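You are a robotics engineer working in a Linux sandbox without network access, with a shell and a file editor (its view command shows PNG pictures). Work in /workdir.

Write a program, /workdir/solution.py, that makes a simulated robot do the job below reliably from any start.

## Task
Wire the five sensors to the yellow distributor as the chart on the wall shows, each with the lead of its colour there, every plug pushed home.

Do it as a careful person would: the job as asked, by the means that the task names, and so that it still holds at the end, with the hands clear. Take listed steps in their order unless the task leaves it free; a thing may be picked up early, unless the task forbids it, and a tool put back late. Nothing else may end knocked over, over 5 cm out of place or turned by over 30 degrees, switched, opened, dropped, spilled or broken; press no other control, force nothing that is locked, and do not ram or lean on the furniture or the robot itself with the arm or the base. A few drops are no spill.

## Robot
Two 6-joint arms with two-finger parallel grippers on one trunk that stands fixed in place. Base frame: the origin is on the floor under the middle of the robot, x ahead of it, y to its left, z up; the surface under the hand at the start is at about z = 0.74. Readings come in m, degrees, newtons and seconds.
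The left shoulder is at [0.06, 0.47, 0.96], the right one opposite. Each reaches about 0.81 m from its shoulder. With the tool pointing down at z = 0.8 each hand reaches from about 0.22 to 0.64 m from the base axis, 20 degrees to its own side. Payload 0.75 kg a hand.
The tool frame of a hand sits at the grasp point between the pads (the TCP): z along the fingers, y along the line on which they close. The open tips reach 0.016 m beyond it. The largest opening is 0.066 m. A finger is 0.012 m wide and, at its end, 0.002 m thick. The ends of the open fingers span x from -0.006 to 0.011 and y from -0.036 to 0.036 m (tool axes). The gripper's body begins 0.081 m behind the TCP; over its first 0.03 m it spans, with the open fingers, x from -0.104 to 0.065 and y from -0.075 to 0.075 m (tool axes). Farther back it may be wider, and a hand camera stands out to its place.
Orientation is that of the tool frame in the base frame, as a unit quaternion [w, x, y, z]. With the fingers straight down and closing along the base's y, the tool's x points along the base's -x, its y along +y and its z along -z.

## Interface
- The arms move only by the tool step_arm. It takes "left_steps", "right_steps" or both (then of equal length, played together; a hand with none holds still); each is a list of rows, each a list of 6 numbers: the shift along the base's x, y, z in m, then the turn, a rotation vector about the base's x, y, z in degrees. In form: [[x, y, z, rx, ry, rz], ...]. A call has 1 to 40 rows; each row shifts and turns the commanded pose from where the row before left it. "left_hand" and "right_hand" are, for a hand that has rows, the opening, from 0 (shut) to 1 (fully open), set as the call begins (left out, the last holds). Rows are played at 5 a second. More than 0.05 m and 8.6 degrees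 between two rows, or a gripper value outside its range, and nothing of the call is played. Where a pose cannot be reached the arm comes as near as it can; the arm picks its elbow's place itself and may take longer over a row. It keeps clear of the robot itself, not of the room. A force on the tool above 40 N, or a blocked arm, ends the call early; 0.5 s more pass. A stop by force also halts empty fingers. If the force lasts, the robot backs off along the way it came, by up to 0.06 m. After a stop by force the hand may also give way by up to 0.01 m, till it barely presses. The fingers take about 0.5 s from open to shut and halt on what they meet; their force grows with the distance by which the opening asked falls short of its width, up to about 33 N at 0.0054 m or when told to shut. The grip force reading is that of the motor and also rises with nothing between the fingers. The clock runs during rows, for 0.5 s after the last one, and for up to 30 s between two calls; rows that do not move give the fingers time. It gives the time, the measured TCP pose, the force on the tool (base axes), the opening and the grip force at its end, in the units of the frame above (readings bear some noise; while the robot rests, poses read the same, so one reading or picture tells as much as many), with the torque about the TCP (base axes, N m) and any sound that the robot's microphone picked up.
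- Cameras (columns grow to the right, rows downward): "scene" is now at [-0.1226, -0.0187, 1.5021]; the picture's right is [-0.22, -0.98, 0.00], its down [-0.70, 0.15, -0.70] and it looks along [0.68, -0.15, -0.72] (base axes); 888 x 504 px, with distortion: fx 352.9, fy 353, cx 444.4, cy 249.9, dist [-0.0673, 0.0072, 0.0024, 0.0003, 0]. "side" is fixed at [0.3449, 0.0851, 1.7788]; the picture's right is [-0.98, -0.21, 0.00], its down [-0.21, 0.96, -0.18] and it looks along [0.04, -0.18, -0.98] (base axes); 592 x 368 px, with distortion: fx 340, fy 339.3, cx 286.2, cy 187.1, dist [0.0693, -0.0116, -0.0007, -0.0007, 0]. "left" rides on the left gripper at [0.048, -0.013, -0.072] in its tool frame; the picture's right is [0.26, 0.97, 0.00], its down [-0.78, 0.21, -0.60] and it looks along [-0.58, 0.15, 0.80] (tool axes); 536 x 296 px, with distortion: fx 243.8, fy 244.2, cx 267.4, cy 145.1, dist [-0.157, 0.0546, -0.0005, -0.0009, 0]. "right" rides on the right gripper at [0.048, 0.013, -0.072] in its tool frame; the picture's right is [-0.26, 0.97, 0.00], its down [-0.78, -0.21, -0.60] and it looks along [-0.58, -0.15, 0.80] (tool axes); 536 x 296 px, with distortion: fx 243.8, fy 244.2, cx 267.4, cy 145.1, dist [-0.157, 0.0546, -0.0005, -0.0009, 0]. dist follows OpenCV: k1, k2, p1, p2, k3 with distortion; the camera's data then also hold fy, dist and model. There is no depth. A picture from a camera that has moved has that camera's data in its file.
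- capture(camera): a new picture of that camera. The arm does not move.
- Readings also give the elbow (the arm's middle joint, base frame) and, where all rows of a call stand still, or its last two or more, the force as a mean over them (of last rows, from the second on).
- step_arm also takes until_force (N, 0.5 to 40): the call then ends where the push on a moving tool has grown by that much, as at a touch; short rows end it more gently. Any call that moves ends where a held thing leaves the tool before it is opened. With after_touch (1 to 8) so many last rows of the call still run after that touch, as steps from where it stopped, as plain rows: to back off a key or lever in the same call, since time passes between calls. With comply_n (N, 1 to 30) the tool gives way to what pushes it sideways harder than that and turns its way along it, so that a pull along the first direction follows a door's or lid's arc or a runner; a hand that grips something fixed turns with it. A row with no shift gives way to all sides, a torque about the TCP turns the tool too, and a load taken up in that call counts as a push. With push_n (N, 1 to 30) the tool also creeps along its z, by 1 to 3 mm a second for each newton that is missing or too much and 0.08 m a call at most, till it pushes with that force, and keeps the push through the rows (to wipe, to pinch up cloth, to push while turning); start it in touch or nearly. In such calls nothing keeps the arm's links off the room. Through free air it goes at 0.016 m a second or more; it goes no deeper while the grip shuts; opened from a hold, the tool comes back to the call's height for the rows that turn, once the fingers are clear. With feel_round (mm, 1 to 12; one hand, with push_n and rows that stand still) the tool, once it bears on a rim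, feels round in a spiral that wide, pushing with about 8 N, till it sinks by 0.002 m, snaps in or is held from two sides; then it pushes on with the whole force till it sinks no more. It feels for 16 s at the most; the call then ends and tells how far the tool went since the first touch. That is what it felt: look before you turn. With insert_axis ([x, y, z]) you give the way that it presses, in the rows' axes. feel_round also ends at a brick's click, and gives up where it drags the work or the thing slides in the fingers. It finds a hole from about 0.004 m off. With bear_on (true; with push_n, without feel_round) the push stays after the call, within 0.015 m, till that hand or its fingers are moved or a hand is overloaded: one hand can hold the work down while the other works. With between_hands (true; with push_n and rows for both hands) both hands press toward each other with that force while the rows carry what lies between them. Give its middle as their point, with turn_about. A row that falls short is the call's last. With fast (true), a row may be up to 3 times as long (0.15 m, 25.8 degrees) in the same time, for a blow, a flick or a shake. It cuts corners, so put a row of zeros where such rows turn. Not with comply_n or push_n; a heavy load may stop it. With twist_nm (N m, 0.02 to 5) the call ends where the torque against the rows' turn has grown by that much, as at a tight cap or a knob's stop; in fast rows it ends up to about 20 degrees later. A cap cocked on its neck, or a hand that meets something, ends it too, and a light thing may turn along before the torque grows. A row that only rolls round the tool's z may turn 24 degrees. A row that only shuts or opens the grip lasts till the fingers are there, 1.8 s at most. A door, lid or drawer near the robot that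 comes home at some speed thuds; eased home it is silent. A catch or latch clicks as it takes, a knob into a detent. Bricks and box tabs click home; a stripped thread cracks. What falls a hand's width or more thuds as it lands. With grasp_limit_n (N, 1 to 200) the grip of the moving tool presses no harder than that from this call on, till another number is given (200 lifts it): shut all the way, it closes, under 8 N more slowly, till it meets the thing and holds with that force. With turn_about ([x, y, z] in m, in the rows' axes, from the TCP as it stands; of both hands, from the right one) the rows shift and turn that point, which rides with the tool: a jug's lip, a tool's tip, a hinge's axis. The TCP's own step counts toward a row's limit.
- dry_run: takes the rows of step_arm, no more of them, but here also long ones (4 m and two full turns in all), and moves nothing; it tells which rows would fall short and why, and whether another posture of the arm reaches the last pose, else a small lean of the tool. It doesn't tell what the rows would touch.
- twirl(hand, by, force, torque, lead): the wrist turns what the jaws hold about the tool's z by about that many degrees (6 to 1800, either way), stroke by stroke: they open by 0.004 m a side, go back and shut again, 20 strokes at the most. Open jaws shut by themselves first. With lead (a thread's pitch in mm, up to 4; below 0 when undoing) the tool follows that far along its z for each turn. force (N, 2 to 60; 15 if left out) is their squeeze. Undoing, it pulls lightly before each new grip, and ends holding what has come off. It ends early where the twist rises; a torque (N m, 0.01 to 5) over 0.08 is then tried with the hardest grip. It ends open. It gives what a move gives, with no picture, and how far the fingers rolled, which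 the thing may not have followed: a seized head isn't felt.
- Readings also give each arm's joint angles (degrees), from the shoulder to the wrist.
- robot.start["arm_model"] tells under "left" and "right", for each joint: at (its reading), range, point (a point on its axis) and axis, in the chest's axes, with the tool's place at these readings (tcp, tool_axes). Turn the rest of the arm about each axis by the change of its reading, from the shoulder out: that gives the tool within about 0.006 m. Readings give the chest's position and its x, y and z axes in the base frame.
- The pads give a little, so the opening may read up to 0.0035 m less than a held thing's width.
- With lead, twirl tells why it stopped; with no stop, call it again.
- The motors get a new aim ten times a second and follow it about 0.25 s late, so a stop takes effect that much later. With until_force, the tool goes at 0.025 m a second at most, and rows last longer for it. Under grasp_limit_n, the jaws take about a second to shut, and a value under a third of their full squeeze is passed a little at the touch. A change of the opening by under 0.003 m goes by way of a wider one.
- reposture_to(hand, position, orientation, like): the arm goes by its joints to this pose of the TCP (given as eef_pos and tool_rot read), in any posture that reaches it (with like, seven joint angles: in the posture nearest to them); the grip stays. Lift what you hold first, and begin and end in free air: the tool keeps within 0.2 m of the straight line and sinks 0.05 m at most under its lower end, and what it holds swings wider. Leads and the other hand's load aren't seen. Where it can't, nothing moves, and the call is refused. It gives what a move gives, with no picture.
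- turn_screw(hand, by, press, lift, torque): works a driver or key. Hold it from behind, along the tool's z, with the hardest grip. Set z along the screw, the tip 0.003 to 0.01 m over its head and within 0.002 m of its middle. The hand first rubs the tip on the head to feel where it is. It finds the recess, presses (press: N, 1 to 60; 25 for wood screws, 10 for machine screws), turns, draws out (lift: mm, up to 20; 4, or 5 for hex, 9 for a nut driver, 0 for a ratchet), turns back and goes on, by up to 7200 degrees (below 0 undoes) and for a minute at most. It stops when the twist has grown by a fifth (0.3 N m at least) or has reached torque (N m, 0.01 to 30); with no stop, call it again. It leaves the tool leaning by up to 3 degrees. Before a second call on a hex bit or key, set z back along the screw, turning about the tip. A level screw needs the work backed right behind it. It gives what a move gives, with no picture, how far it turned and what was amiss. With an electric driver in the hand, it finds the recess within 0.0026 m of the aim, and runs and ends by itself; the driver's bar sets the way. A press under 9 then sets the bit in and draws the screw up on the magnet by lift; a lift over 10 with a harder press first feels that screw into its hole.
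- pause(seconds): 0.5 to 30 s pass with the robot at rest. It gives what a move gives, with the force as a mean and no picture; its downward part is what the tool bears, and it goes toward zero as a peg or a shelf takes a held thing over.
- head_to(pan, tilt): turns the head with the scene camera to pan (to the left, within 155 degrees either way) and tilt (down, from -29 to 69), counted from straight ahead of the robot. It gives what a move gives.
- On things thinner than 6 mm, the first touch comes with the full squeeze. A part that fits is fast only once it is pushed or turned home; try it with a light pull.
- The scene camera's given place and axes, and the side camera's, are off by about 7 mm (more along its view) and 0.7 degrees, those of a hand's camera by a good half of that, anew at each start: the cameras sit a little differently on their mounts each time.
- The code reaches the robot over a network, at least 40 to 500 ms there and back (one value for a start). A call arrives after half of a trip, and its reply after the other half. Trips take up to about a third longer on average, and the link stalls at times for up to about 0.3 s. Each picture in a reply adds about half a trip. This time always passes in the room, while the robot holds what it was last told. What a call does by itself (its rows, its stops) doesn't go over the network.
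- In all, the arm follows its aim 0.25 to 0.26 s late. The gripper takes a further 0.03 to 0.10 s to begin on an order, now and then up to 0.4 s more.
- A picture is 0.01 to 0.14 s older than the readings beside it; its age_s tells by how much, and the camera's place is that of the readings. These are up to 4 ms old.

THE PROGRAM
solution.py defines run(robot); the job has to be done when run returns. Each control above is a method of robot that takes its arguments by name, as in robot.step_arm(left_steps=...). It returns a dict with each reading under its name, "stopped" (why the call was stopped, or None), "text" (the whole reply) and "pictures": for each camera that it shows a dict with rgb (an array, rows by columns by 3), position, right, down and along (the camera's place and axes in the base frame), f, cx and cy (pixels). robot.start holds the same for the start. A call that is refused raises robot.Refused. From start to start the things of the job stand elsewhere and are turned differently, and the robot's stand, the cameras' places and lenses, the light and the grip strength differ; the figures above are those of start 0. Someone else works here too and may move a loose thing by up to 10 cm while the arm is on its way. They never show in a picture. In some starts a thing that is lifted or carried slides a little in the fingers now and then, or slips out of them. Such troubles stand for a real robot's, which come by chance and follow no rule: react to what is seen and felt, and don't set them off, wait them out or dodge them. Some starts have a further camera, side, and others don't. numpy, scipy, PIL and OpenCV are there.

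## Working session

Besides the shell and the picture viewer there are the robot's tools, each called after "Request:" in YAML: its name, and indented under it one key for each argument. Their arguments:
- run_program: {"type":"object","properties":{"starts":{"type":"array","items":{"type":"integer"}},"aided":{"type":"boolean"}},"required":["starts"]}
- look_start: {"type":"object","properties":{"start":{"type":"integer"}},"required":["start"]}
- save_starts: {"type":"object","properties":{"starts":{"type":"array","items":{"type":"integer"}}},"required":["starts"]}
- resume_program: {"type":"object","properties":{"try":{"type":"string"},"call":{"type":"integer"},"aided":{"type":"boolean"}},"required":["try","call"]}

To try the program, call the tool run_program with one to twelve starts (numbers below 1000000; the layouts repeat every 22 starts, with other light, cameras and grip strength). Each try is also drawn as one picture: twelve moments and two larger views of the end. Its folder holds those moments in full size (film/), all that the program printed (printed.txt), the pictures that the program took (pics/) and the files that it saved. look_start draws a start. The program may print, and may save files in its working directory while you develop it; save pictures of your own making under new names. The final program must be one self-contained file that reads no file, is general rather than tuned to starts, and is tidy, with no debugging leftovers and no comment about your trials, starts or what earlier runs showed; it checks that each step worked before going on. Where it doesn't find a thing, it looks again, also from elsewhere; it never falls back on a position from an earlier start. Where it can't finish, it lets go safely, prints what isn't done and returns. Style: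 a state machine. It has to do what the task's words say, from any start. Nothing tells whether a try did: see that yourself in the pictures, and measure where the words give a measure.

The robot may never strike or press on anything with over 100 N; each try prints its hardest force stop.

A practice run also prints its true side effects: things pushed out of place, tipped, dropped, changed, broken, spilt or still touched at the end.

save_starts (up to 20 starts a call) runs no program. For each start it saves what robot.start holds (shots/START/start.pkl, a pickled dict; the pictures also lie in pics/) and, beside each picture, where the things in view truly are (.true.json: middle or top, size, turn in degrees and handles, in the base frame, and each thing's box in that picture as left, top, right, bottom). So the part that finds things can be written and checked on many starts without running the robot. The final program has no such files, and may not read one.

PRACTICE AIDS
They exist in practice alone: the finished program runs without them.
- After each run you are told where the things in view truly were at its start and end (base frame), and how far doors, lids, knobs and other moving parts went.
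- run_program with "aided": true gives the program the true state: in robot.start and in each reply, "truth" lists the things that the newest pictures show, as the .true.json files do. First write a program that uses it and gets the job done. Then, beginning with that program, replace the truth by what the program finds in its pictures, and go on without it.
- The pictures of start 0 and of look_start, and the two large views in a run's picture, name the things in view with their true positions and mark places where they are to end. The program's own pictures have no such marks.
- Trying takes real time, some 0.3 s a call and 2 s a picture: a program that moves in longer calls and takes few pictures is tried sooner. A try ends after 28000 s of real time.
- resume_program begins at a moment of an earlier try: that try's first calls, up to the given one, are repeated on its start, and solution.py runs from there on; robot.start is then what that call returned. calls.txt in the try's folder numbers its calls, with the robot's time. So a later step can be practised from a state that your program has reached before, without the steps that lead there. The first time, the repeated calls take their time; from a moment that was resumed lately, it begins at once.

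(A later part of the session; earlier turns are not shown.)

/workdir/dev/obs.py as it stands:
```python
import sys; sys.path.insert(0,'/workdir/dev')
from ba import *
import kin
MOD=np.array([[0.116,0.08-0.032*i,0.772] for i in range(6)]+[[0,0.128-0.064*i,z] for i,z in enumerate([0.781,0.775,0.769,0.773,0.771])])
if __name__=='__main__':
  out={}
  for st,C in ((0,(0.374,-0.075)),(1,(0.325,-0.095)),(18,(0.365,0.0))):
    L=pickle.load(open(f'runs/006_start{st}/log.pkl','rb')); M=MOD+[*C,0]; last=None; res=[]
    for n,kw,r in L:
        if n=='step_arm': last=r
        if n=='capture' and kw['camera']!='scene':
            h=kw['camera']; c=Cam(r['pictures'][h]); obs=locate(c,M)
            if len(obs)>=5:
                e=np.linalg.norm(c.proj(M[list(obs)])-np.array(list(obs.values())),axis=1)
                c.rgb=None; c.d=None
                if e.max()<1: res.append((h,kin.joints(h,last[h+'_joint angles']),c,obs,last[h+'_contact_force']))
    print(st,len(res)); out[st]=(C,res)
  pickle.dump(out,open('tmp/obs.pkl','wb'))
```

View /workdir/tmp/a.png

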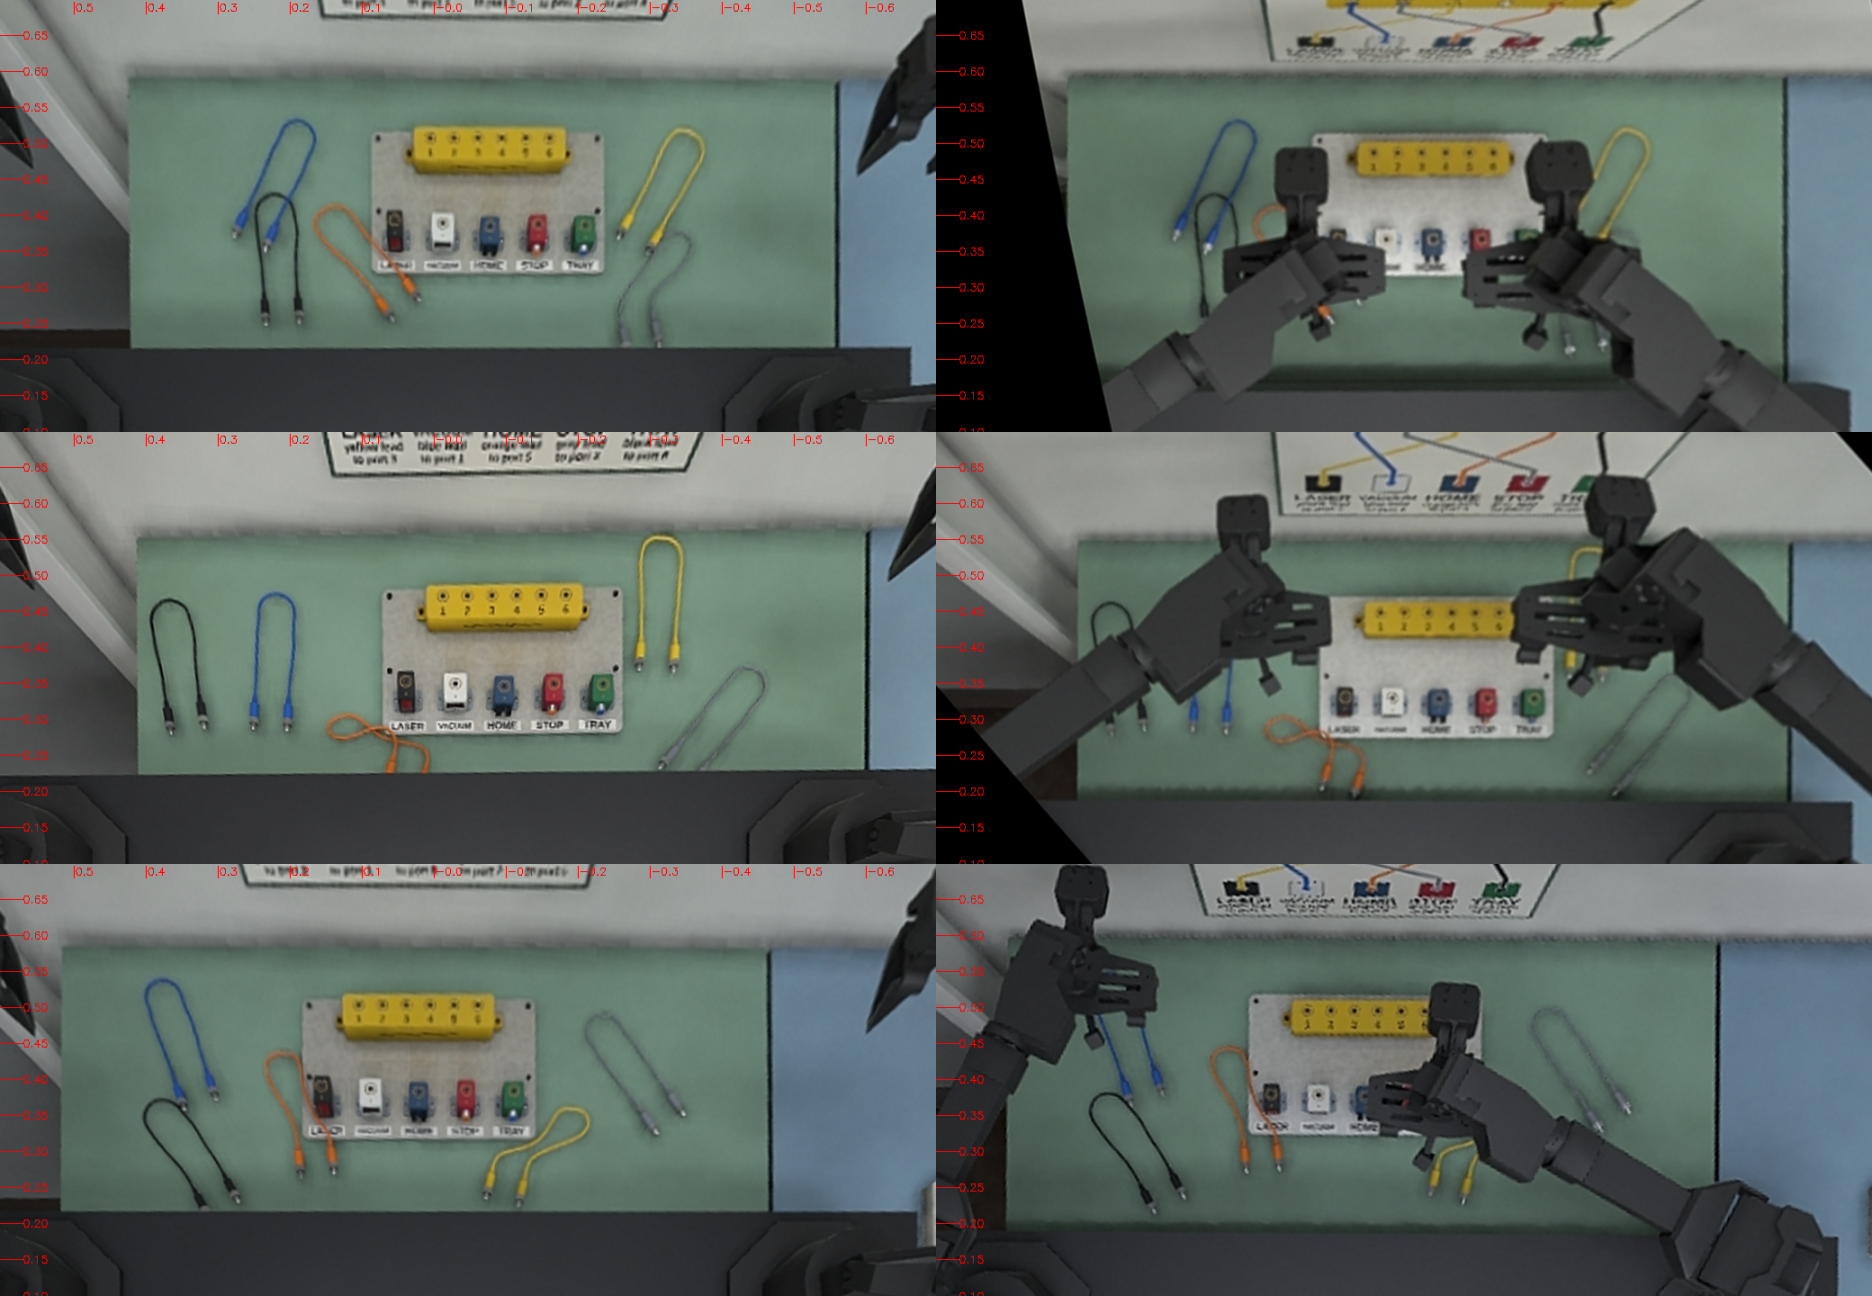

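```bash
cd /workdir; ls; ls dev runs tmp | head -100
```

```text
dev
montage.py
pics
runs
shots
solution.py
start0
tmp
dev:
__pycache__
ba.py
fitm.py
geo.py
kin.py
lib.py
obs.py

runs:
003_start0
004_start0
005_start0
006_start0
006_start1
006_start18

tmp:
1.txt
2.txt
a.png
b.png
ba.pkl
obs.pkl
```

```bash
cd /workdir; cat dev/geo.py dev/kin.py dev/lib.py; cat solution.py
```

```text
import numpy as np, cv2, json, pickle
from scipy.spatial.transform import Rotation as Rot
class Cam:
    def __init__(s,d):
        s.d=d; s.K=np.array([[d['f'],0,d['cx']],[0,d['fy'],d['cy']],[0,0,1.]]); s.D=np.array(d['dist'],float)
        R=np.array([d['right'],d['down'],d['along']],float).T
        u,_,v=np.linalg.svd(R); s.R=u@v; s.p=np.array(d['position'],float)
        s.rgb=d.get('rgb')
    def pc(s,X):
        X=np.asarray(X,float); x=X[...,0]/X[...,2]; y=X[...,1]/X[...,2]; r2=x*x+y*y; k1,k2,p1,p2,k3=s.D
        g=1+k1*r2+k2*r2*r2
        xd=x*g+2*p1*x*y+p2*(r2+2*x*x); yd=y*g+p1*(r2+2*y*y)+2*p2*x*y
        return np.stack([s.K[0,0]*xd+s.K[0,2],s.K[1,1]*yd+s.K[1,2]],-1)
    def proj(s,X): return s.pc((np.asarray(X,float)-s.p)@s.R)
    def rayc(s,uv):
        uv=np.asarray(uv,float); n=cv2.undistortPointsIter(uv.reshape(-1,1,2),s.K,s.D,None,None,(3,50,1e-9)).reshape(uv.shape)
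        return np.concatenate([n,np.ones(n.shape[:-1]+(1,))],-1)
    def onz(s,uv,z):
        r=s.rayc(uv)@s.R.T; t=(z-s.p[2])/r[...,2]; return s.p+r*t[...,None]
    def ortho(s,x0,x1,y0,y1,z,res):
        "top view, x up, y to the left"
        X,Y=np.meshgrid(np.arange(x1,x0,-res),np.arange(y1,y0,-res),indexing='ij')
        uv=s.proj(np.stack([X,Y,np.full_like(X,z)],-1)).astype(np.float32)
        return cv2.remap(s.rgb,uv[...,0],uv[...,1],cv2.INTER_CUBIC)
def loadcam(png):
    d=json.load(open(png[:-4]+'.json')); d['rgb']=cv2.imread(png)[...,::-1].copy(); return Cam(d)
def save(p,rgb): cv2.imwrite(p,np.ascontiguousarray(rgb[...,::-1]))
import numpy as np
from scipy.spatial.transform import Rotation as Rot
def rz(a): c,s=np.cos(a),np.sin(a); return np.array([[c,-s,0],[s,c,0],[0,0,1.]])
def ry(a): c,s=np.cos(a),np.sin(a); return np.array([[c,0,s],[0,1.,0],[-s,0,c]])
UP=np.array([0.0596,0,0.3]); FORE=0.3; HAND=0.1998
LO=np.radians([-175,-104,2,-175,-105,-175]); HI=np.radians([175,70,178,175,126,175])
def shoulder(h): return np.array([0.06,0.47 if h=='left' else -0.47,0.96])
def joints(h,q):
    s=-1 if h=='left' else 1
    return np.radians([s*q[0],q[1],q[3],s*q[4],q[5],s*q[6]])
def fk(h,t,full=False):
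    S=shoulder(h); A=rz(t[0]); B=A@ry(t[1]); E=S+B@UP; C=B@ry(t[2]); D=C@rz(t[3]); W=E+FORE*C[:,2]; F=D@ry(t[4]); R=F@rz(t[5]); p=W+HAND*R[:,2]
    if full: return p,R,np.array([S,S,E,W,W,W]),np.array([A[:,2],A[:,1],A[:,1],C[:,2],D[:,1],F[:,2]])
    return p,R
def ik(h,p,R):
    w=p-HAND*R[:,2]-shoulder(h); t0=np.arctan2(w[1],w[0]); r=np.hypot(w[0],w[1]); d=np.linalg.norm(w); L=np.linalg.norm(UP); o=np.arctan2(UP[0],UP[2])
    c=(d*d-L*L-FORE*FORE)/(2*L*FORE)
    if abs(c)>1: return None
    e=np.arccos(c); t1=np.arctan2(r,w[2])-np.arctan2(FORE*np.sin(e),L+FORE*c)-o; t2=e+o
    M=(rz(t0)@ry(t1+t2)).T@R
    t=np.array([t0,t1,t2,np.arctan2(M[1,2],M[0,2]),np.arccos(np.clip(M[2,2],-1,1)),np.arctan2(M[2,1],-M[2,0])])
    return t
def okq(t): return t is not None and (t>LO+0.07).all() and (t<HI-0.07).all() and t[4]>np.radians(16) and t[2]>np.radians(28) and abs(t[3])<2.6
def orim(az,tilt): return rz(np.radians(az))@ry(-np.radians(tilt))@np.diag([-1.,1,-1])
def armfor(h,p,w):
    "joints with wrist angles w that put the TCP at p"
    v=np.array([0,0,FORE])+HAND*(rz(w[0])@ry(w[1]))[:,2]; g=p-shoulder(h)
    r2=g[0]**2+g[1]**2-v[1]**2
    if r2<=0: return None
    r=np.sqrt(r2); t0=np.arctan2(g[1],g[0])-np.arctan2(v[1],r); L=np.linalg.norm(UP); o=np.arctan2(UP[0],UP[2]); F=np.hypot(v[0],v[2]); f=np.arctan2(v[0],v[2])
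    c=(r2+g[2]**2-L*L-F*F)/(2*L*F)
    if abs(c)>1: return None
    e=np.arccos(c)
    return np.r_[t0,np.arctan2(r,g[2])-np.arctan2(F*np.sin(e),L+F*c)-o,e+o-f,w]
def path(h,t0,t1,v=0.035,w=7.5):
    p0,_=fk(h,t0); p1,_=fk(h,t1); n=1
    while True:
        T=[armfor(h,p0+(p1-p0)*s,t0[3:]+(t1[3:]-t0[3:])*s) for s in np.linspace(0,1,n+1)]
        if any(t is None for t in T): T=[t0+(t1-t0)*s for s in np.linspace(0,1,n+1)]
        P=[fk(h,t) for t in T]
        rows=np.array([np.r_[b[0]-a[0],np.degrees(Rot.from_matrix(b[1]@a[1].T).as_rotvec())] for a,b in zip(P,P[1:])])
        k=max(np.linalg.norm(rows[:,:3],axis=1).max()/v,np.linalg.norm(rows[:,3:],axis=1).max()/w)
        if k<=1: return rows
        n=max(n+1,int(np.ceil(n*k)))
import numpy as np, time, os, sys, pickle
from scipy.spatial.transform import Rotation as Rot
def quat(q): return Rot.from_quat([q[1],q[2],q[3],q[0]])
R0=Rot.from_matrix(np.diag([-1.,1,-1]))
def ori(az,tilt):
    "tilt>0: fingers lean toward az (forward), camera low; tilt<0 fingers lean back"
    return Rot.from_euler('z',az,degrees=True)*Rot.from_euler('y',-tilt,degrees=True)*R0
class Bot:
    def __init__(s,robot):
        s.r=robot; s.s=robot.start; s.log=[('start',{},robot.start)]; s.f=open('log.txt','w')
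    def p(s,*a): print(*a,file=s.f,flush=True)
    def call(s,name,**kw):
        r=getattr(s.r,name)(**kw)
        s.log.append((name,kw,r))
        if 'left_eef_pos' in r: s.s=r
        return r
    def pos(s,h): return np.array(s.s[h+'_eef_pos'])
    def rot(s,h): return quat(s.s[h+'_tool_rot'])
    def rows(s,h,rows,**kw):
        return s.call('step_arm',**{h+'_steps':[[float(v) for v in r] for r in rows]},**kw)
    def go(s,h,p,R,v=0.03,w=7,**kw):
        d=np.array(p)-s.pos(h); rv=np.degrees((R*s.rot(h).inv()).as_rotvec())
        n=int(max(np.linalg.norm(d)/v,np.linalg.norm(rv)/w))+1
        r=s.rows(h,[list(d/n)+list(rv/n)]*n,**kw)
        s.p('GO',h,np.round(p,3),n,'err',np.round((s.pos(h)-p)*1e3,1),np.round(np.degrees((s.rot(h)*R.inv()).as_rotvec()),1),r['stopped'],r[h+'_contact_force'],s.extra(r))
        return r
    def extra(s,r):
        skip=('clock','left_','right_','chest','head pan','left joints','right joints')
        return ' | '.join(l for l in r['text'].split('\n') if not l.startswith(skip))
    def cap(s,c):
        r=s.call('capture',camera=c); return r['pictures'][c]
    def save(s): pickle.dump(s.log,open('log.pkl','wb'))
class Bot2(Bot):
    "tracks the commanded pose"
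    def __init__(s,robot):
        super().__init__(robot); s.cmd={h:(s.pos(h),s.rot(h)) for h in('left','right')}
    def go(s,h,p,R,v=0.03,w=7,**kw):
        p=np.array(p,float); p0,Q=s.cmd[h]
        d=p-p0; rv=np.degrees((R*Q.inv()).as_rotvec())
        n=int(max(np.linalg.norm(d)/v,np.linalg.norm(rv)/w))+1
        r=s.rows(h,[list(d/n)+list(rv/n)]*n,**kw)
        s.cmd[h]=(p,R) if not r['stopped'] and 'out of reach' not in r['text'] else (s.pos(h),s.rot(h))
        s.p('GO',h,np.round(p,3),n,'err',np.round((s.pos(h)-p)*1e3,1),np.round(np.degrees((s.rot(h)*R.inv()).as_rotvec()),1),r['stopped'],r[h+'_contact_force'],r[h+'_width'],r[h+'_joint angles'],s.extra(r))
        return r
    def grip(s,h,o,n=3,**kw):
        r=s.rows(h,[[0]*6]*n,**{h+'_hand':o},**kw); s.p('GRIP',h,o,r[h+'_width'],r[h+'_gripper_force'],s.extra(r)); return r
    def truth(s,name):
        r=[x for x in s.log if 'truth' in x[2]][-1][2]
        for t in r['truth']:
            if name in t['name']: s.p('   ',t)
import kin
class Bot3(Bot2):
    def q(s,h): return kin.joints(h,s.s[h+'_joint angles'])
    def mv(s,h,p,R,v=0.035,**kw):
        t=kin.ik(h,np.array(p,float),R); rows=kin.path(h,s.q(h),t,v)
        for i in range(0,len(rows),40): r=s.rows(h,rows[i:i+40],**kw)
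        s.p('MV',h,np.round(p,3),len(rows),'err',np.round((s.pos(h)-p)*1e3,1),np.round(np.degrees(s.q(h)-t),1),r['stopped'],r[h+'_contact_force'],s.extra(r))
        return r
import sys; sys.path.insert(0,'/workdir/dev')
from lib import *
from kin import *
def run(robot):
    b=Bot3(robot)
    try: main(b)
    finally: b.save()
def main(b):
    P={0:(0.372,-0.075),1:(0.325,-0.095),18:(0.365,0.0)}
    y=[t for t in robot_truth(b)]
    C=np.array((0.372,-0.075) if y[0]>0.38 else (0.325,-0.095) if y[0]>0.36 else (0.365,0.0))
    b.p(y,C)
    rng=np.random.default_rng(1)
    home={'left':[0.28,0.40,1.0],'right':[0.28,-0.45,1.0]}
    for h in home: b.mv(h,home[h],orim(0,0))
    b.call('head_to',pan=-5,tilt=52); b.cap('scene')
    for h in home:
        n=0
        while n<30:
            tilt=rng.choice([-40,-20,0,20,35,50]); az=rng.uniform(-70,70)+(180 if tilt<0 and rng.random()<0.4 else 0)
            R=orim(az,tilt); look=R@np.array([-0.35,0.0,0.93]); cam=R@np.array([0.048,0,-0.072])
            tgt=np.r_[C+[rng.uniform(0.0,0.09),rng.uniform(-0.07,0.07)],0.77]
            p=tgt-look*rng.uniform(0.16,0.30)-cam
            if p[2]<0.85 or p[0]<0.24 or (p-0.2*R[:,2])[0]>C[0]+0.1 or not okq(ik(h,p,R)) or (p+R@[-0.1,0,-0.11])[0]>C[0]+0.15: continue
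            b.mv(h,p,R); b.cap(h); n+=1
        b.mv(h,home[h],orim(0,0))
def robot_truth(b):
    return [max(round(t['centre'][0],3) for t in b.s['truth'] if t['name']=='yellow plug')]
```

View /workdir/start0/pics/000_scene.png

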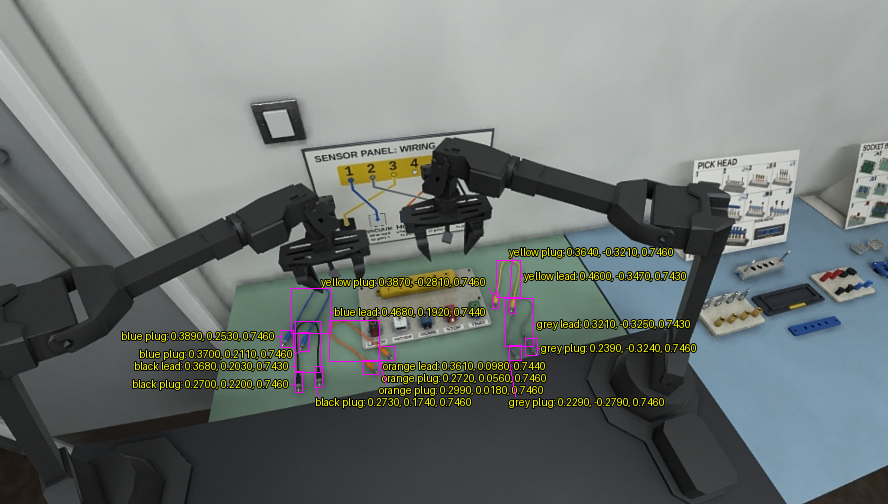

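```bash
cd /workdir; ls runs/005_start0 runs/005_start0/pics | head -80; cat runs/005_start0/log.txt | cut -c1-260; cat dev/ba.py dev/fitm.py
```

```text
runs/005_start0:
calls.txt
film
film.png
log.pkl
log.txt
pics
printed.txt
solution.py

runs/005_start0/pics:
000_left.json
000_left.png
000_right.json
000_right.png
000_scene.json
000_scene.png
000_side.json
000_side.png
003_left.json
003_left.png
006_left.json
006_left.png
008_left.json
008_left.png
010_left.json
010_left.png
012_left.json
012_left.png
013_scene.json
013_scene.png
015_left.json
015_left.png
016_scene.json
016_scene.png
018_left.json
018_left.png
019_scene.json
019_scene.png
021_scene.json
021_scene.png
023_scene.json
023_scene.png
025_scene.json
025_scene.png
027_scene.json
027_scene.png
029_scene.json
029_scene.png
031_scene.json
031_scene.png
033_right.json
033_right.png
036_right.json
036_right.png
037_side.json
037_side.png
GO right [ 0.33 -0.4   1.  ] 9 err [0.  3.  6.2] [ 0.5  0.3 -0.2] None [6.3, 2.1, 1.6] 0.066 [14.7, -13.8, 0.0, 115.2, 0.6, 78.7, 14.8] 
GO left [0.275 0.22  0.82 ] 8 err [ 0.8 -2.6  8. ] [-0.4 -1.   0.5] None [0.9, -2.0, 2.5] 0.0329 [35.8, 28.8, 0.0, 104.8, 23.8, 77.3, 28.3] 
GO left [0.275 0.222 0.77 ] 2 err [-1.1 -2.8  9.2] [-0.3 -0.7  0.4] None [-0.1, -1.0, 2.2] 0.0329 [35.7, 35.4, 0.0, 105.4, 24.6, 71.1, 25.2] 
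GO left [0.275 0.222 0.73 ] 2 err [-1.5 -0.9 33.7] [-0.4 -0.4  0.6] stopped in row 2 (left hand): the force on the tool changed by as much as was asked; the commanded pose now lies on the row's line, as far along as the tool got [0.5, -1.0, 0.5] 0.0329 [35.4, 
GRIP left 0 0.0105 32.7 
GO left [0.275 0.222 0.8  ] 2 err [-2.5  1.6 -4.6] [0.3 0.3 0. ] None [5.3, -3.9, -3.9] 0.0105 [35.4, 33.4, 0.0, 105.4, 23.9, 74.2, 26.0] 
    {'name': 'black lead', 'centre': [0.366, 0.203, 0.752], 'corners': [[0.29, 0.22, 0.778], [0.294, 0.176, 0.746], [0.421, 0.187, 0.742], [0.418, 0.226, 0.746]], 'top_z': 0.778}
    {'name': 'black plug', 'centre': [0.269, 0.218, 0.778], 'size': [0.012, 0.012, 0.048], 'yaw': -84.0, 'tilt': 92, 'foot_top_z': [0.771, 0.785]}
    {'name': 'black plug', 'centre': [0.273, 0.174, 0.746], 'size': [0.012, 0.012, 0.048], 'yaw': -86.0, 'tilt': 90, 'foot_top_z': [0.74, 0.752]}
GO left [0.28 0.2  0.9 ] 13 err [3.9 0.3 2.6] [-0.  -0.1  0.1] None [0.6, -1.0, 3.1] 0.0105 [75.3, 3.9, 0.0, 134.5, -69.2, 52.5, 125.9] 
    {'name': 'black lead', 'centre': [0.333, 0.188, 0.842], 'corners': [[0.274, 0.191, 0.915], [0.28, 0.159, 0.75], [0.371, 0.195, 0.815], [0.372, 0.202, 0.84]], 'top_z': 0.934}
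    {'name': 'black plug', 'centre': [0.27, 0.19, 0.894], 'size': [0.012, 0.012, 0.048], 'yaw': -90.0, 'tilt': 11, 'foot_top_z': [0.869, 0.918]}
    {'name': 'black plug', 'centre': [0.259, 0.156, 0.748], 'size': [0.012, 0.012, 0.048], 'yaw': 9.0, 'tilt': 83, 'foot_top_z': [0.739, 0.756]}
GO left [0.3  0.1  1.15] 9 err [ 2.5  0.3 -4.3] [ 0.9 -0.1 -0.1] None [-1.1, 7.3, -4.3] 0.0105 [76.5, 4.5, 0.0, 81.8, -48.9, 82.7, 77.6] 
    {'name': 'black lead', 'centre': [0.356, 0.096, 1.075], 'corners': [[0.299, 0.086, 1.169], [0.299, 0.086, 1.169], [0.377, 0.088, 0.931], [0.373, 0.112, 1.075]], 'top_z': 1.188}
    {'name': 'black plug', 'centre': [0.296, 0.085, 1.147], 'size': [0.012, 0.012, 0.048], 'yaw': -91.0, 'tilt': 8, 'foot_top_z': [1.123, 1.172]}
    {'name': 'black plug', 'centre': [0.379, 0.089, 0.91], 'size': [0.012, 0.012, 0.048], 'yaw': 60.0, 'tilt': 5, 'foot_top_z': [0.885, 0.934]}
    {'name': 'black plug', 'centre': [0.296, 0.085, 1.147], 'size': [0.012, 0.012, 0.048], 'yaw': -91.0, 'tilt': 8, 'foot_top_z': [1.123, 1.172]}
    {'name': 'black plug', 'centre': [0.321, 0.063, 0.907], 'size': [0.012, 0.012, 0.048], 'yaw': 48.0, 'tilt': 9, 'foot_top_z': [0.882, 0.931]}
    {'name': 'black plug', 'centre': [0.296, 0.084, 1.147], 'size': [0.012, 0.012, 0.048], 'yaw': -91.0, 'tilt': 8, 'foot_top_z': [1.123, 1.172]}
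    {'name': 'black plug', 'centre': [0.333, 0.068, 0.905], 'size': [0.012, 0.012, 0.048], 'yaw': 51.0, 'tilt': 5, 'foot_top_z': [0.881, 0.929]}
    {'name': 'black plug', 'centre': [0.296, 0.084, 1.148], 'size': [0.012, 0.012, 0.048], 'yaw': -91.0, 'tilt': 8, 'foot_top_z': [1.123, 1.172]}
    {'name': 'black plug', 'centre': [0.337, 0.07, 0.904], 'size': [0.012, 0.012, 0.048], 'yaw': 52.0, 'tilt': 4, 'foot_top_z': [0.88, 0.929]}
    {'name': 'black plug', 'centre': [0.296, 0.084, 1.148], 'size': [0.012, 0.012, 0.048], 'yaw': -91.0, 'tilt': 8, 'foot_top_z': [1.123, 1.172]}
    {'name': 'black plug', 'centre': [0.337, 0.07, 0.904], 'size': [0.012, 0.012, 0.048], 'yaw': 52.0, 'tilt': 4, 'foot_top_z': [0.88, 0.929]}
    {'name': 'black plug', 'centre': [0.296, 0.084, 1.148], 'size': [0.012, 0.012, 0.048], 'yaw': -91.0, 'tilt': 8, 'foot_top_z': [1.123, 1.172]}
    {'name': 'black plug', 'centre': [0.337, 0.07, 0.904], 'size': [0.012, 0.012, 0.048], 'yaw': 52.0, 'tilt': 4, 'foot_top_z': [0.88, 0.929]}
    {'name': 'black plug', 'centre': [0.296, 0.084, 1.148], 'size': [0.012, 0.012, 0.048], 'yaw': -91.0, 'tilt': 8, 'foot_top_z': [1.123, 1.172]}
    {'name': 'black plug', 'centre': [0.337, 0.07, 0.904], 'size': [0.012, 0.012, 0.048], 'yaw': 52.0, 'tilt': 4, 'foot_top_z': [0.88, 0.929]}
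GO right [ 0.28 -0.08  0.9 ] 13 err [ 0.8 -2.  -0.7] [-0.8  1.1  0.5] None [-2.6, -5.1, 3.4] 0.066 [55.0, 7.0, 0.0, 130.1, 111.4, 13.0, -121.6] 
    {'name': 'black lead', 'centre': [0.341, 0.087, 1.07], 'corners': [[0.299, 0.085, 1.169], [0.299, 0.085, 1.169], [0.358, 0.099, 1.054], [0.359, 0.103, 1.075]], 'top_z': 1.188}
    {'name': 'black plug', 'centre': [0.296, 0.084, 1.148], 'size': [0.012, 0.012, 0.048], 'yaw': -91.0, 'tilt': 8, 'foot_top_z': [1.123, 1.173]}
    {'name': 'black plug', 'centre': [0.337, 0.07, 0.904], 'size': [0.012, 0.012, 0.048], 'yaw': 52.0, 'tilt': 4, 'foot_top_z': [0.88, 0.929]}
GO right [ 0.28 -0.12  1.05] 6 err [-1.1  1.1 -7.3] [-0.9  2.   0.9] None [0.2, 0.2, -4.9] 0.066 [50.4, -14.0, 0.0, 121.5, 33.3, 30.5, -42.5] 
    {'name': 'black lead', 'centre': [0.341, 0.087, 1.07], 'corners': [[0.299, 0.085, 1.169], [0.299, 0.085, 1.169], [0.358, 0.099, 1.054], [0.359, 0.103, 1.075]], 'top_z': 1.188}
    {'name': 'black plug', 'centre': [0.296, 0.084, 1.148], 'size': [0.012, 0.012, 0.048], 'yaw': -91.0, 'tilt': 8, 'foot_top_z': [1.124, 1.173]}
    {'name': 'black plug', 'centre': [0.337, 0.07, 0.904], 'size': [0.012, 0.012, 0.048], 'yaw': 52.0, 'tilt': 4, 'foot_top_z': [0.88, 0.929]}
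import sys; sys.path.insert(0,'/workdir/dev')
from geo import *
from scipy.optimize import least_squares
import glob
def ringmap(c,X,half,res=0.0004):
    n=int((half+0.009)/res); g=np.arange(-n,n+1)*res
    P=np.stack(np.broadcast_arrays(X[0]+g[:,None],X[1]+g[None,:],X[2]),-1)
    Pc=(P-c.p)@c.R
    if Pc[...,2].min()<0.02: return None
    uv=c.pc(Pc).astype(np.float32)
    H,W=c.rgb.shape[:2]
    ok=((uv[...,0]>0)&(uv[...,0]<W-1)&(uv[...,1]>0)&(uv[...,1]<H-1)&(np.hypot(Pc[...,0],Pc[...,1])<1.7*Pc[...,2])).astype(np.float32)
    im=cv2.remap(c.rgb,uv[...,0],uv[...,1],cv2.INTER_LINEAR).astype(np.float32)
    m=int(0.008/res); k=np.arange(-m,m+1)*res; r=np.hypot(k[:,None],k[None,:])
    disc=(r<0.008).astype(np.float32); N=disc.sum()
    f=lambda a,K: cv2.filter2D(a,-1,K)
    mean=f(im,disc)/N; tot=(f(im*im,disc)-N*mean**2).sum(-1); ex=0
    for a in np.arange(0,0.008,0.0008):
        K=((r>=a)&(r<a+0.0008)).astype(np.float32); ex=ex+K.sum()*((f(im,K)/K.sum()-mean)**2).sum(-1)
    K1=(r<0.0018).astype(np.float32); K2=((r>0.0028)&(r<0.007)).astype(np.float32)
    gr=im.max(-1); dark=f(gr,K1/K1.sum())<f(gr,K2/K2.sum())-3
    s=ex/(tot+N*30)*dark*(f(ok,disc)>N-1)
    e=int(0.009/res)
    return s[e:-e,e:-e],g[e:-e]
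def peak(c,X,half,res=0.0004):
    r=ringmap(c,X,half,res)
    if r is None: return None,0
    s,g=r; i,j=np.unravel_index(s[1:-1,1:-1].argmax(),(len(g)-2,)*2); i+=1;j+=1
    if s[i,j]<=0: return None,0
    sub=lambda a,b,c_: np.clip(0.5*(a-c_)/min(a-2*b+c_,-1e-6),-1,1)
    d=np.array([g[i]+res*sub(*s[i-1:i+2,j]),g[j]+res*sub(*s[i,j-1:j+2]),0])
    return X+d,s[i,j]
M0=np.array([[0.118,0.08-0.032*i,0.772] for i in range(6)]+[[0,0.128-0.064*i,z] for i,z in enumerate([0.781,0.776,0.769,0.773,0.772])])
def fitpose(c,X,uv,sr=4,sp=0.012):
    R,p=c.R0,c.p0
    def res(v):
        Rn=Rot.from_rotvec(v[:3]).as_matrix()@R
        return np.r_[(c.pc((X-p-v[3:])@Rn)-uv).ravel()/0.7,v[:3]/np.radians(sr),v[3:]/sp]
    v=least_squares(res,np.zeros(6),loss='soft_l1').x
    c.R=Rot.from_rotvec(v[:3]).as_matrix()@R; c.p=p+v[3:]
def locate(c,M,thr=0.42):
    c.R0,c.p0=c.R.copy(),c.p.copy()
    maps=[ringmap(c,X,0.026,0.0005) for X in M]
    tot=sum(cv2.dilate(np.maximum(m[0]-0.25,0),cv2.getStructuringElement(2,(15,15))) for m in maps if m is not None)
    g=[m for m in maps if m is not None][0][1]
    tot=cv2.GaussianBlur(tot,(0,0),3)*np.exp(-(g[:,None]**2+g[None,:]**2)/(2*0.03**2))
    i,j=np.unravel_index(tot.argmax(),tot.shape); d=np.array([g[i],g[j],0])
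    obs={}
    for half in (0.007,0.005,0.003):
        obs={}
        for k,X in enumerate(M):
            Y,s=peak(c,X+d,half)
            if s>thr: obs[k]=c.proj(Y)
        if len(obs)<3: return {}
        fitpose(c,M[list(obs)],np.array(list(obs.values()))); d=0
    return obs
if __name__=='__main__':
    M=M0+[0.372,-0.075,0]
    cams=[]
    for f in sorted(glob.glob('runs/004_start0/pics/*_right.png')+glob.glob('runs/004_start0/pics/*_left.png')+glob.glob('runs/003_start0/pics/00[79]_right.png')):
        c=loadcam(f); c.f=f; c.obs=locate(c,M)
        if len(c.obs)>=4: cams.append(c)
    for it in range(2):
        def un(v): return v[:33].reshape(11,3),v[33:].reshape(-1,6)
        def res(v):
            P,C=un(v); out=[]
            for c,w in zip(cams,C):
                k=list(c.obs); out.append((c.pc((P[k]-c.p-w[3:])@(Rot.from_rotvec(w[:3]).as_matrix()@c.R))-np.array(list(c.obs.values()))).ravel())
            out.append(1e5*np.r_[P[0]-M[0],P[5]-M[5],P[8,2]-M[8,2]][[0,1,2,3,4,5]]*1); out.append([1e5*(P[6:,0].std()*0+P[8,2]-M[8,2])])
            return np.concatenate(out)
        r=least_squares(res,np.r_[M.ravel(),np.zeros(6*len(cams))],loss='soft_l1',f_scale=0.3,x_scale=0.001)
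        P,C=un(r.x)
        for c,w in zip(cams,C): c.R=Rot.from_rotvec(w[:3]).as_matrix()@c.R; c.p=c.p+w[3:]
        M=P; print(np.round((P-[0.372,-0.075,0])*1e3,2))
        for c in cams:
            k=list(c.obs); e=np.linalg.norm(c.proj(P[k])-np.array(list(c.obs.values())),axis=1)
            if it: print(c.f[-20:],k,np.round(e.max(),2),np.round((c.p-c.p0)*1e3,1),np.round(np.degrees(Rot.from_matrix(c.R@c.R0.T).as_rotvec()),1))
            c.obs={}
            for k,X in enumerate(M):
                Y,s=peak(c,X,0.002,0.00025)
                if s>0.45: c.obs[k]=c.proj(Y)
        cams=[c for c in cams if len(c.obs)>=4]
    pickle.dump((M,cams),open('tmp/ba.pkl','wb'))
import sys; sys.path.insert(0,'/workdir/dev')
from obs import *
np.set_printoptions(precision=2,suppress=True,linewidth=170)
D=pickle.load(open('tmp/obs.pkl','rb'))
def grav(h,t):
    p,R,O,A=kin.fk(h,t,True)
    S,E,W=O[0],O[2],O[3]
    ms=[(0.79,S+0.7*(E-S),1),(0.32,E+0.35*(W-E),2),(0.41,E+0.85*(W-E),3),(0.115,W+0.047*R[:,2],4),(0.75,W+0.10*R[:,2]-0.015*R[:,0],5)]
    tau=np.zeros(6)
    for m,c,k in ms:
        for j in range(k+1): tau[j]+=A[j]@np.cross(c-O[j],[0,0,-9.81*m])
    return tau
def camtrue(h,t,c,x,mode):
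    tau=c.tau
    d=x[:6].copy()
    if 'c' in mode: d=d+x[12:18]*tau
    if 'b' in mode: d=d+x[18:24]*np.tanh(tau/0.05)
    if 'f' in mode: d=d+x[24:30]*np.tanh(c.ft/0.1)
    if 'e' in mode: d=d+x[30:36]*np.sin(t)+x[36:42]*np.cos(t)
    p0,R0=kin.fk(h,t); p1,R1=kin.fk(h,t+d); Q=R1@R0.T
    Rc=Q@c.R0; pc=p1+Q@(c.p0-p0)
    return pc+Rc@x[9:12],Rc@Rot.from_rotvec(x[6:9]).as_matrix()
for st,(C,res) in D.items():
  for h,t,c,o,F in res:
    c.tau=grav(h,t); p,R,O,A=kin.fk(h,t,True); c.ft=np.array([A[j]@np.cross(p-O[j],F) for j in range(6)])
  for mode in sys.argv[1:]:
    sig=np.r_[[0.04]*6,[0.008]*3,[0.004]*3,[0.02]*6,[0.01]*6,[0.01]*6,[0.01]*12]; N=len(sig)
    def model(v):
        M=MOD-[0.06,0,0.772]; return M@Rot.from_rotvec([0,v[3],v[2]]).as_matrix().T+[C[0]+0.06+v[0],C[1]+v[1],0.772+v[4]]
    def f(v):
        M=model(v); out=[]
        for h,t,c,o,F in res:
            x=v[5:5+N] if h=='left' else v[5+N:]
            p,R=camtrue(h,t,c,x,mode); k=list(o); Pc=(M[k]-p)@R
            out.append(((c.pc(Pc)-np.array(list(o.values())))*Pc[:,2:]/244).ravel()/0.0004)
        return np.r_[np.concatenate(out),v[5:]/np.r_[sig,sig]]
    v=np.zeros(5+2*N); idx=np.concatenate([[i]*(2*len(r[3])) for i,r in enumerate(res)])
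    act=list(range(5))+[5+a*N+k for a in (0,1) for k in list(range(12))+(list(range(12,18)) if 'c' in mode else [])+(list(range(18,24)) if 'b' in mode else [])+(list(range(24,30)) if 'f' in mode else [])+(list(range(30,42)) if 'e' in mode else [])]
    for it,sc in enumerate([30,15,8,4,3,2,2,2]):
        r0=f(v)
        if it in (0,2,5): J=np.array([(f(v+1e-5*np.eye(len(v))[k])-r0)/1e-5 for k in act]).T
        pe=np.array([np.sqrt((r0[:-2*N][idx==i]**2).mean()) for i in range(len(res))])
        w=np.r_[1/(1+(pe[idx]/sc)**2)**2,np.ones(2*N)]
        v[act]-=np.linalg.solve(J.T@(w[:,None]*J),J.T@(w*r0))
    e=f(v)[:-2*N]*0.4; good=pe<8; e=e[good[idx]]; print('bad',(~good).sum(),np.sort(pe*0.4)[-12:])
    print(st,mode,'rms mm %.2f med %.2f p90 %.2f'%(e.std(),np.median(abs(e)),np.percentile(abs(e),90)),'panel',np.r_[C,0]+v[[0,1,4]],v[[0,1,4]]*1e3,np.degrees(v[2:4]))
    for x in (v[5:5+N],v[5+N:]):
        print('    off',np.degrees(x[:6]),'cam',np.degrees(x[6:9]),x[9:12]*1e3,*([ 'c',np.degrees(x[12:18])] if 'c' in mode else []),*(['b',np.degrees(x[18:24])] if 'b' in mode else []),*(['f',np.degrees(x[24:30])] if 'f' in mode else []))
```

```bash
cd /workdir; python montage.py tmp/a.png 3 1 runs/005_start0/pics/008_left.png runs/005_start0/pics/010_left.png runs/005_start0/pics/012_left.png runs/005_start0/pics/015_left.png runs/005_start0/pics/018_left.png; cat montage.py
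```

```text
import sys, cv2, numpy as np
def montage(paths, cols, out, scale=1.0, crop=None):
    ims=[]
    for p in paths:
        im=cv2.imread(p) if isinstance(p,str) else p
        if crop: im=im[crop[1]:crop[3],crop[0]:crop[2]]
        im=cv2.resize(im,None,fx=scale,fy=scale,interpolation=cv2.INTER_CUBIC if scale>=1 else cv2.INTER_AREA)
        if isinstance(p,str): cv2.putText(im,p[-28:],(3,14),0,0.45,(0,0,255),1)
        ims.append(im)
    h=max(i.shape[0] for i in ims); w=max(i.shape[1] for i in ims)
    rows=(len(ims)+cols-1)//cols
    M=np.zeros((rows*h,cols*w,3),np.uint8)
    for k,i in enumerate(ims):
        M[k//cols*h:k//cols*h+i.shape[0],k%cols*w:k%cols*w+i.shape[1]]=i
    cv2.imwrite(out,M)
if __name__=='__main__':
    montage(sys.argv[4:],int(sys.argv[2]),sys.argv[1],float(sys.argv[3]))
```

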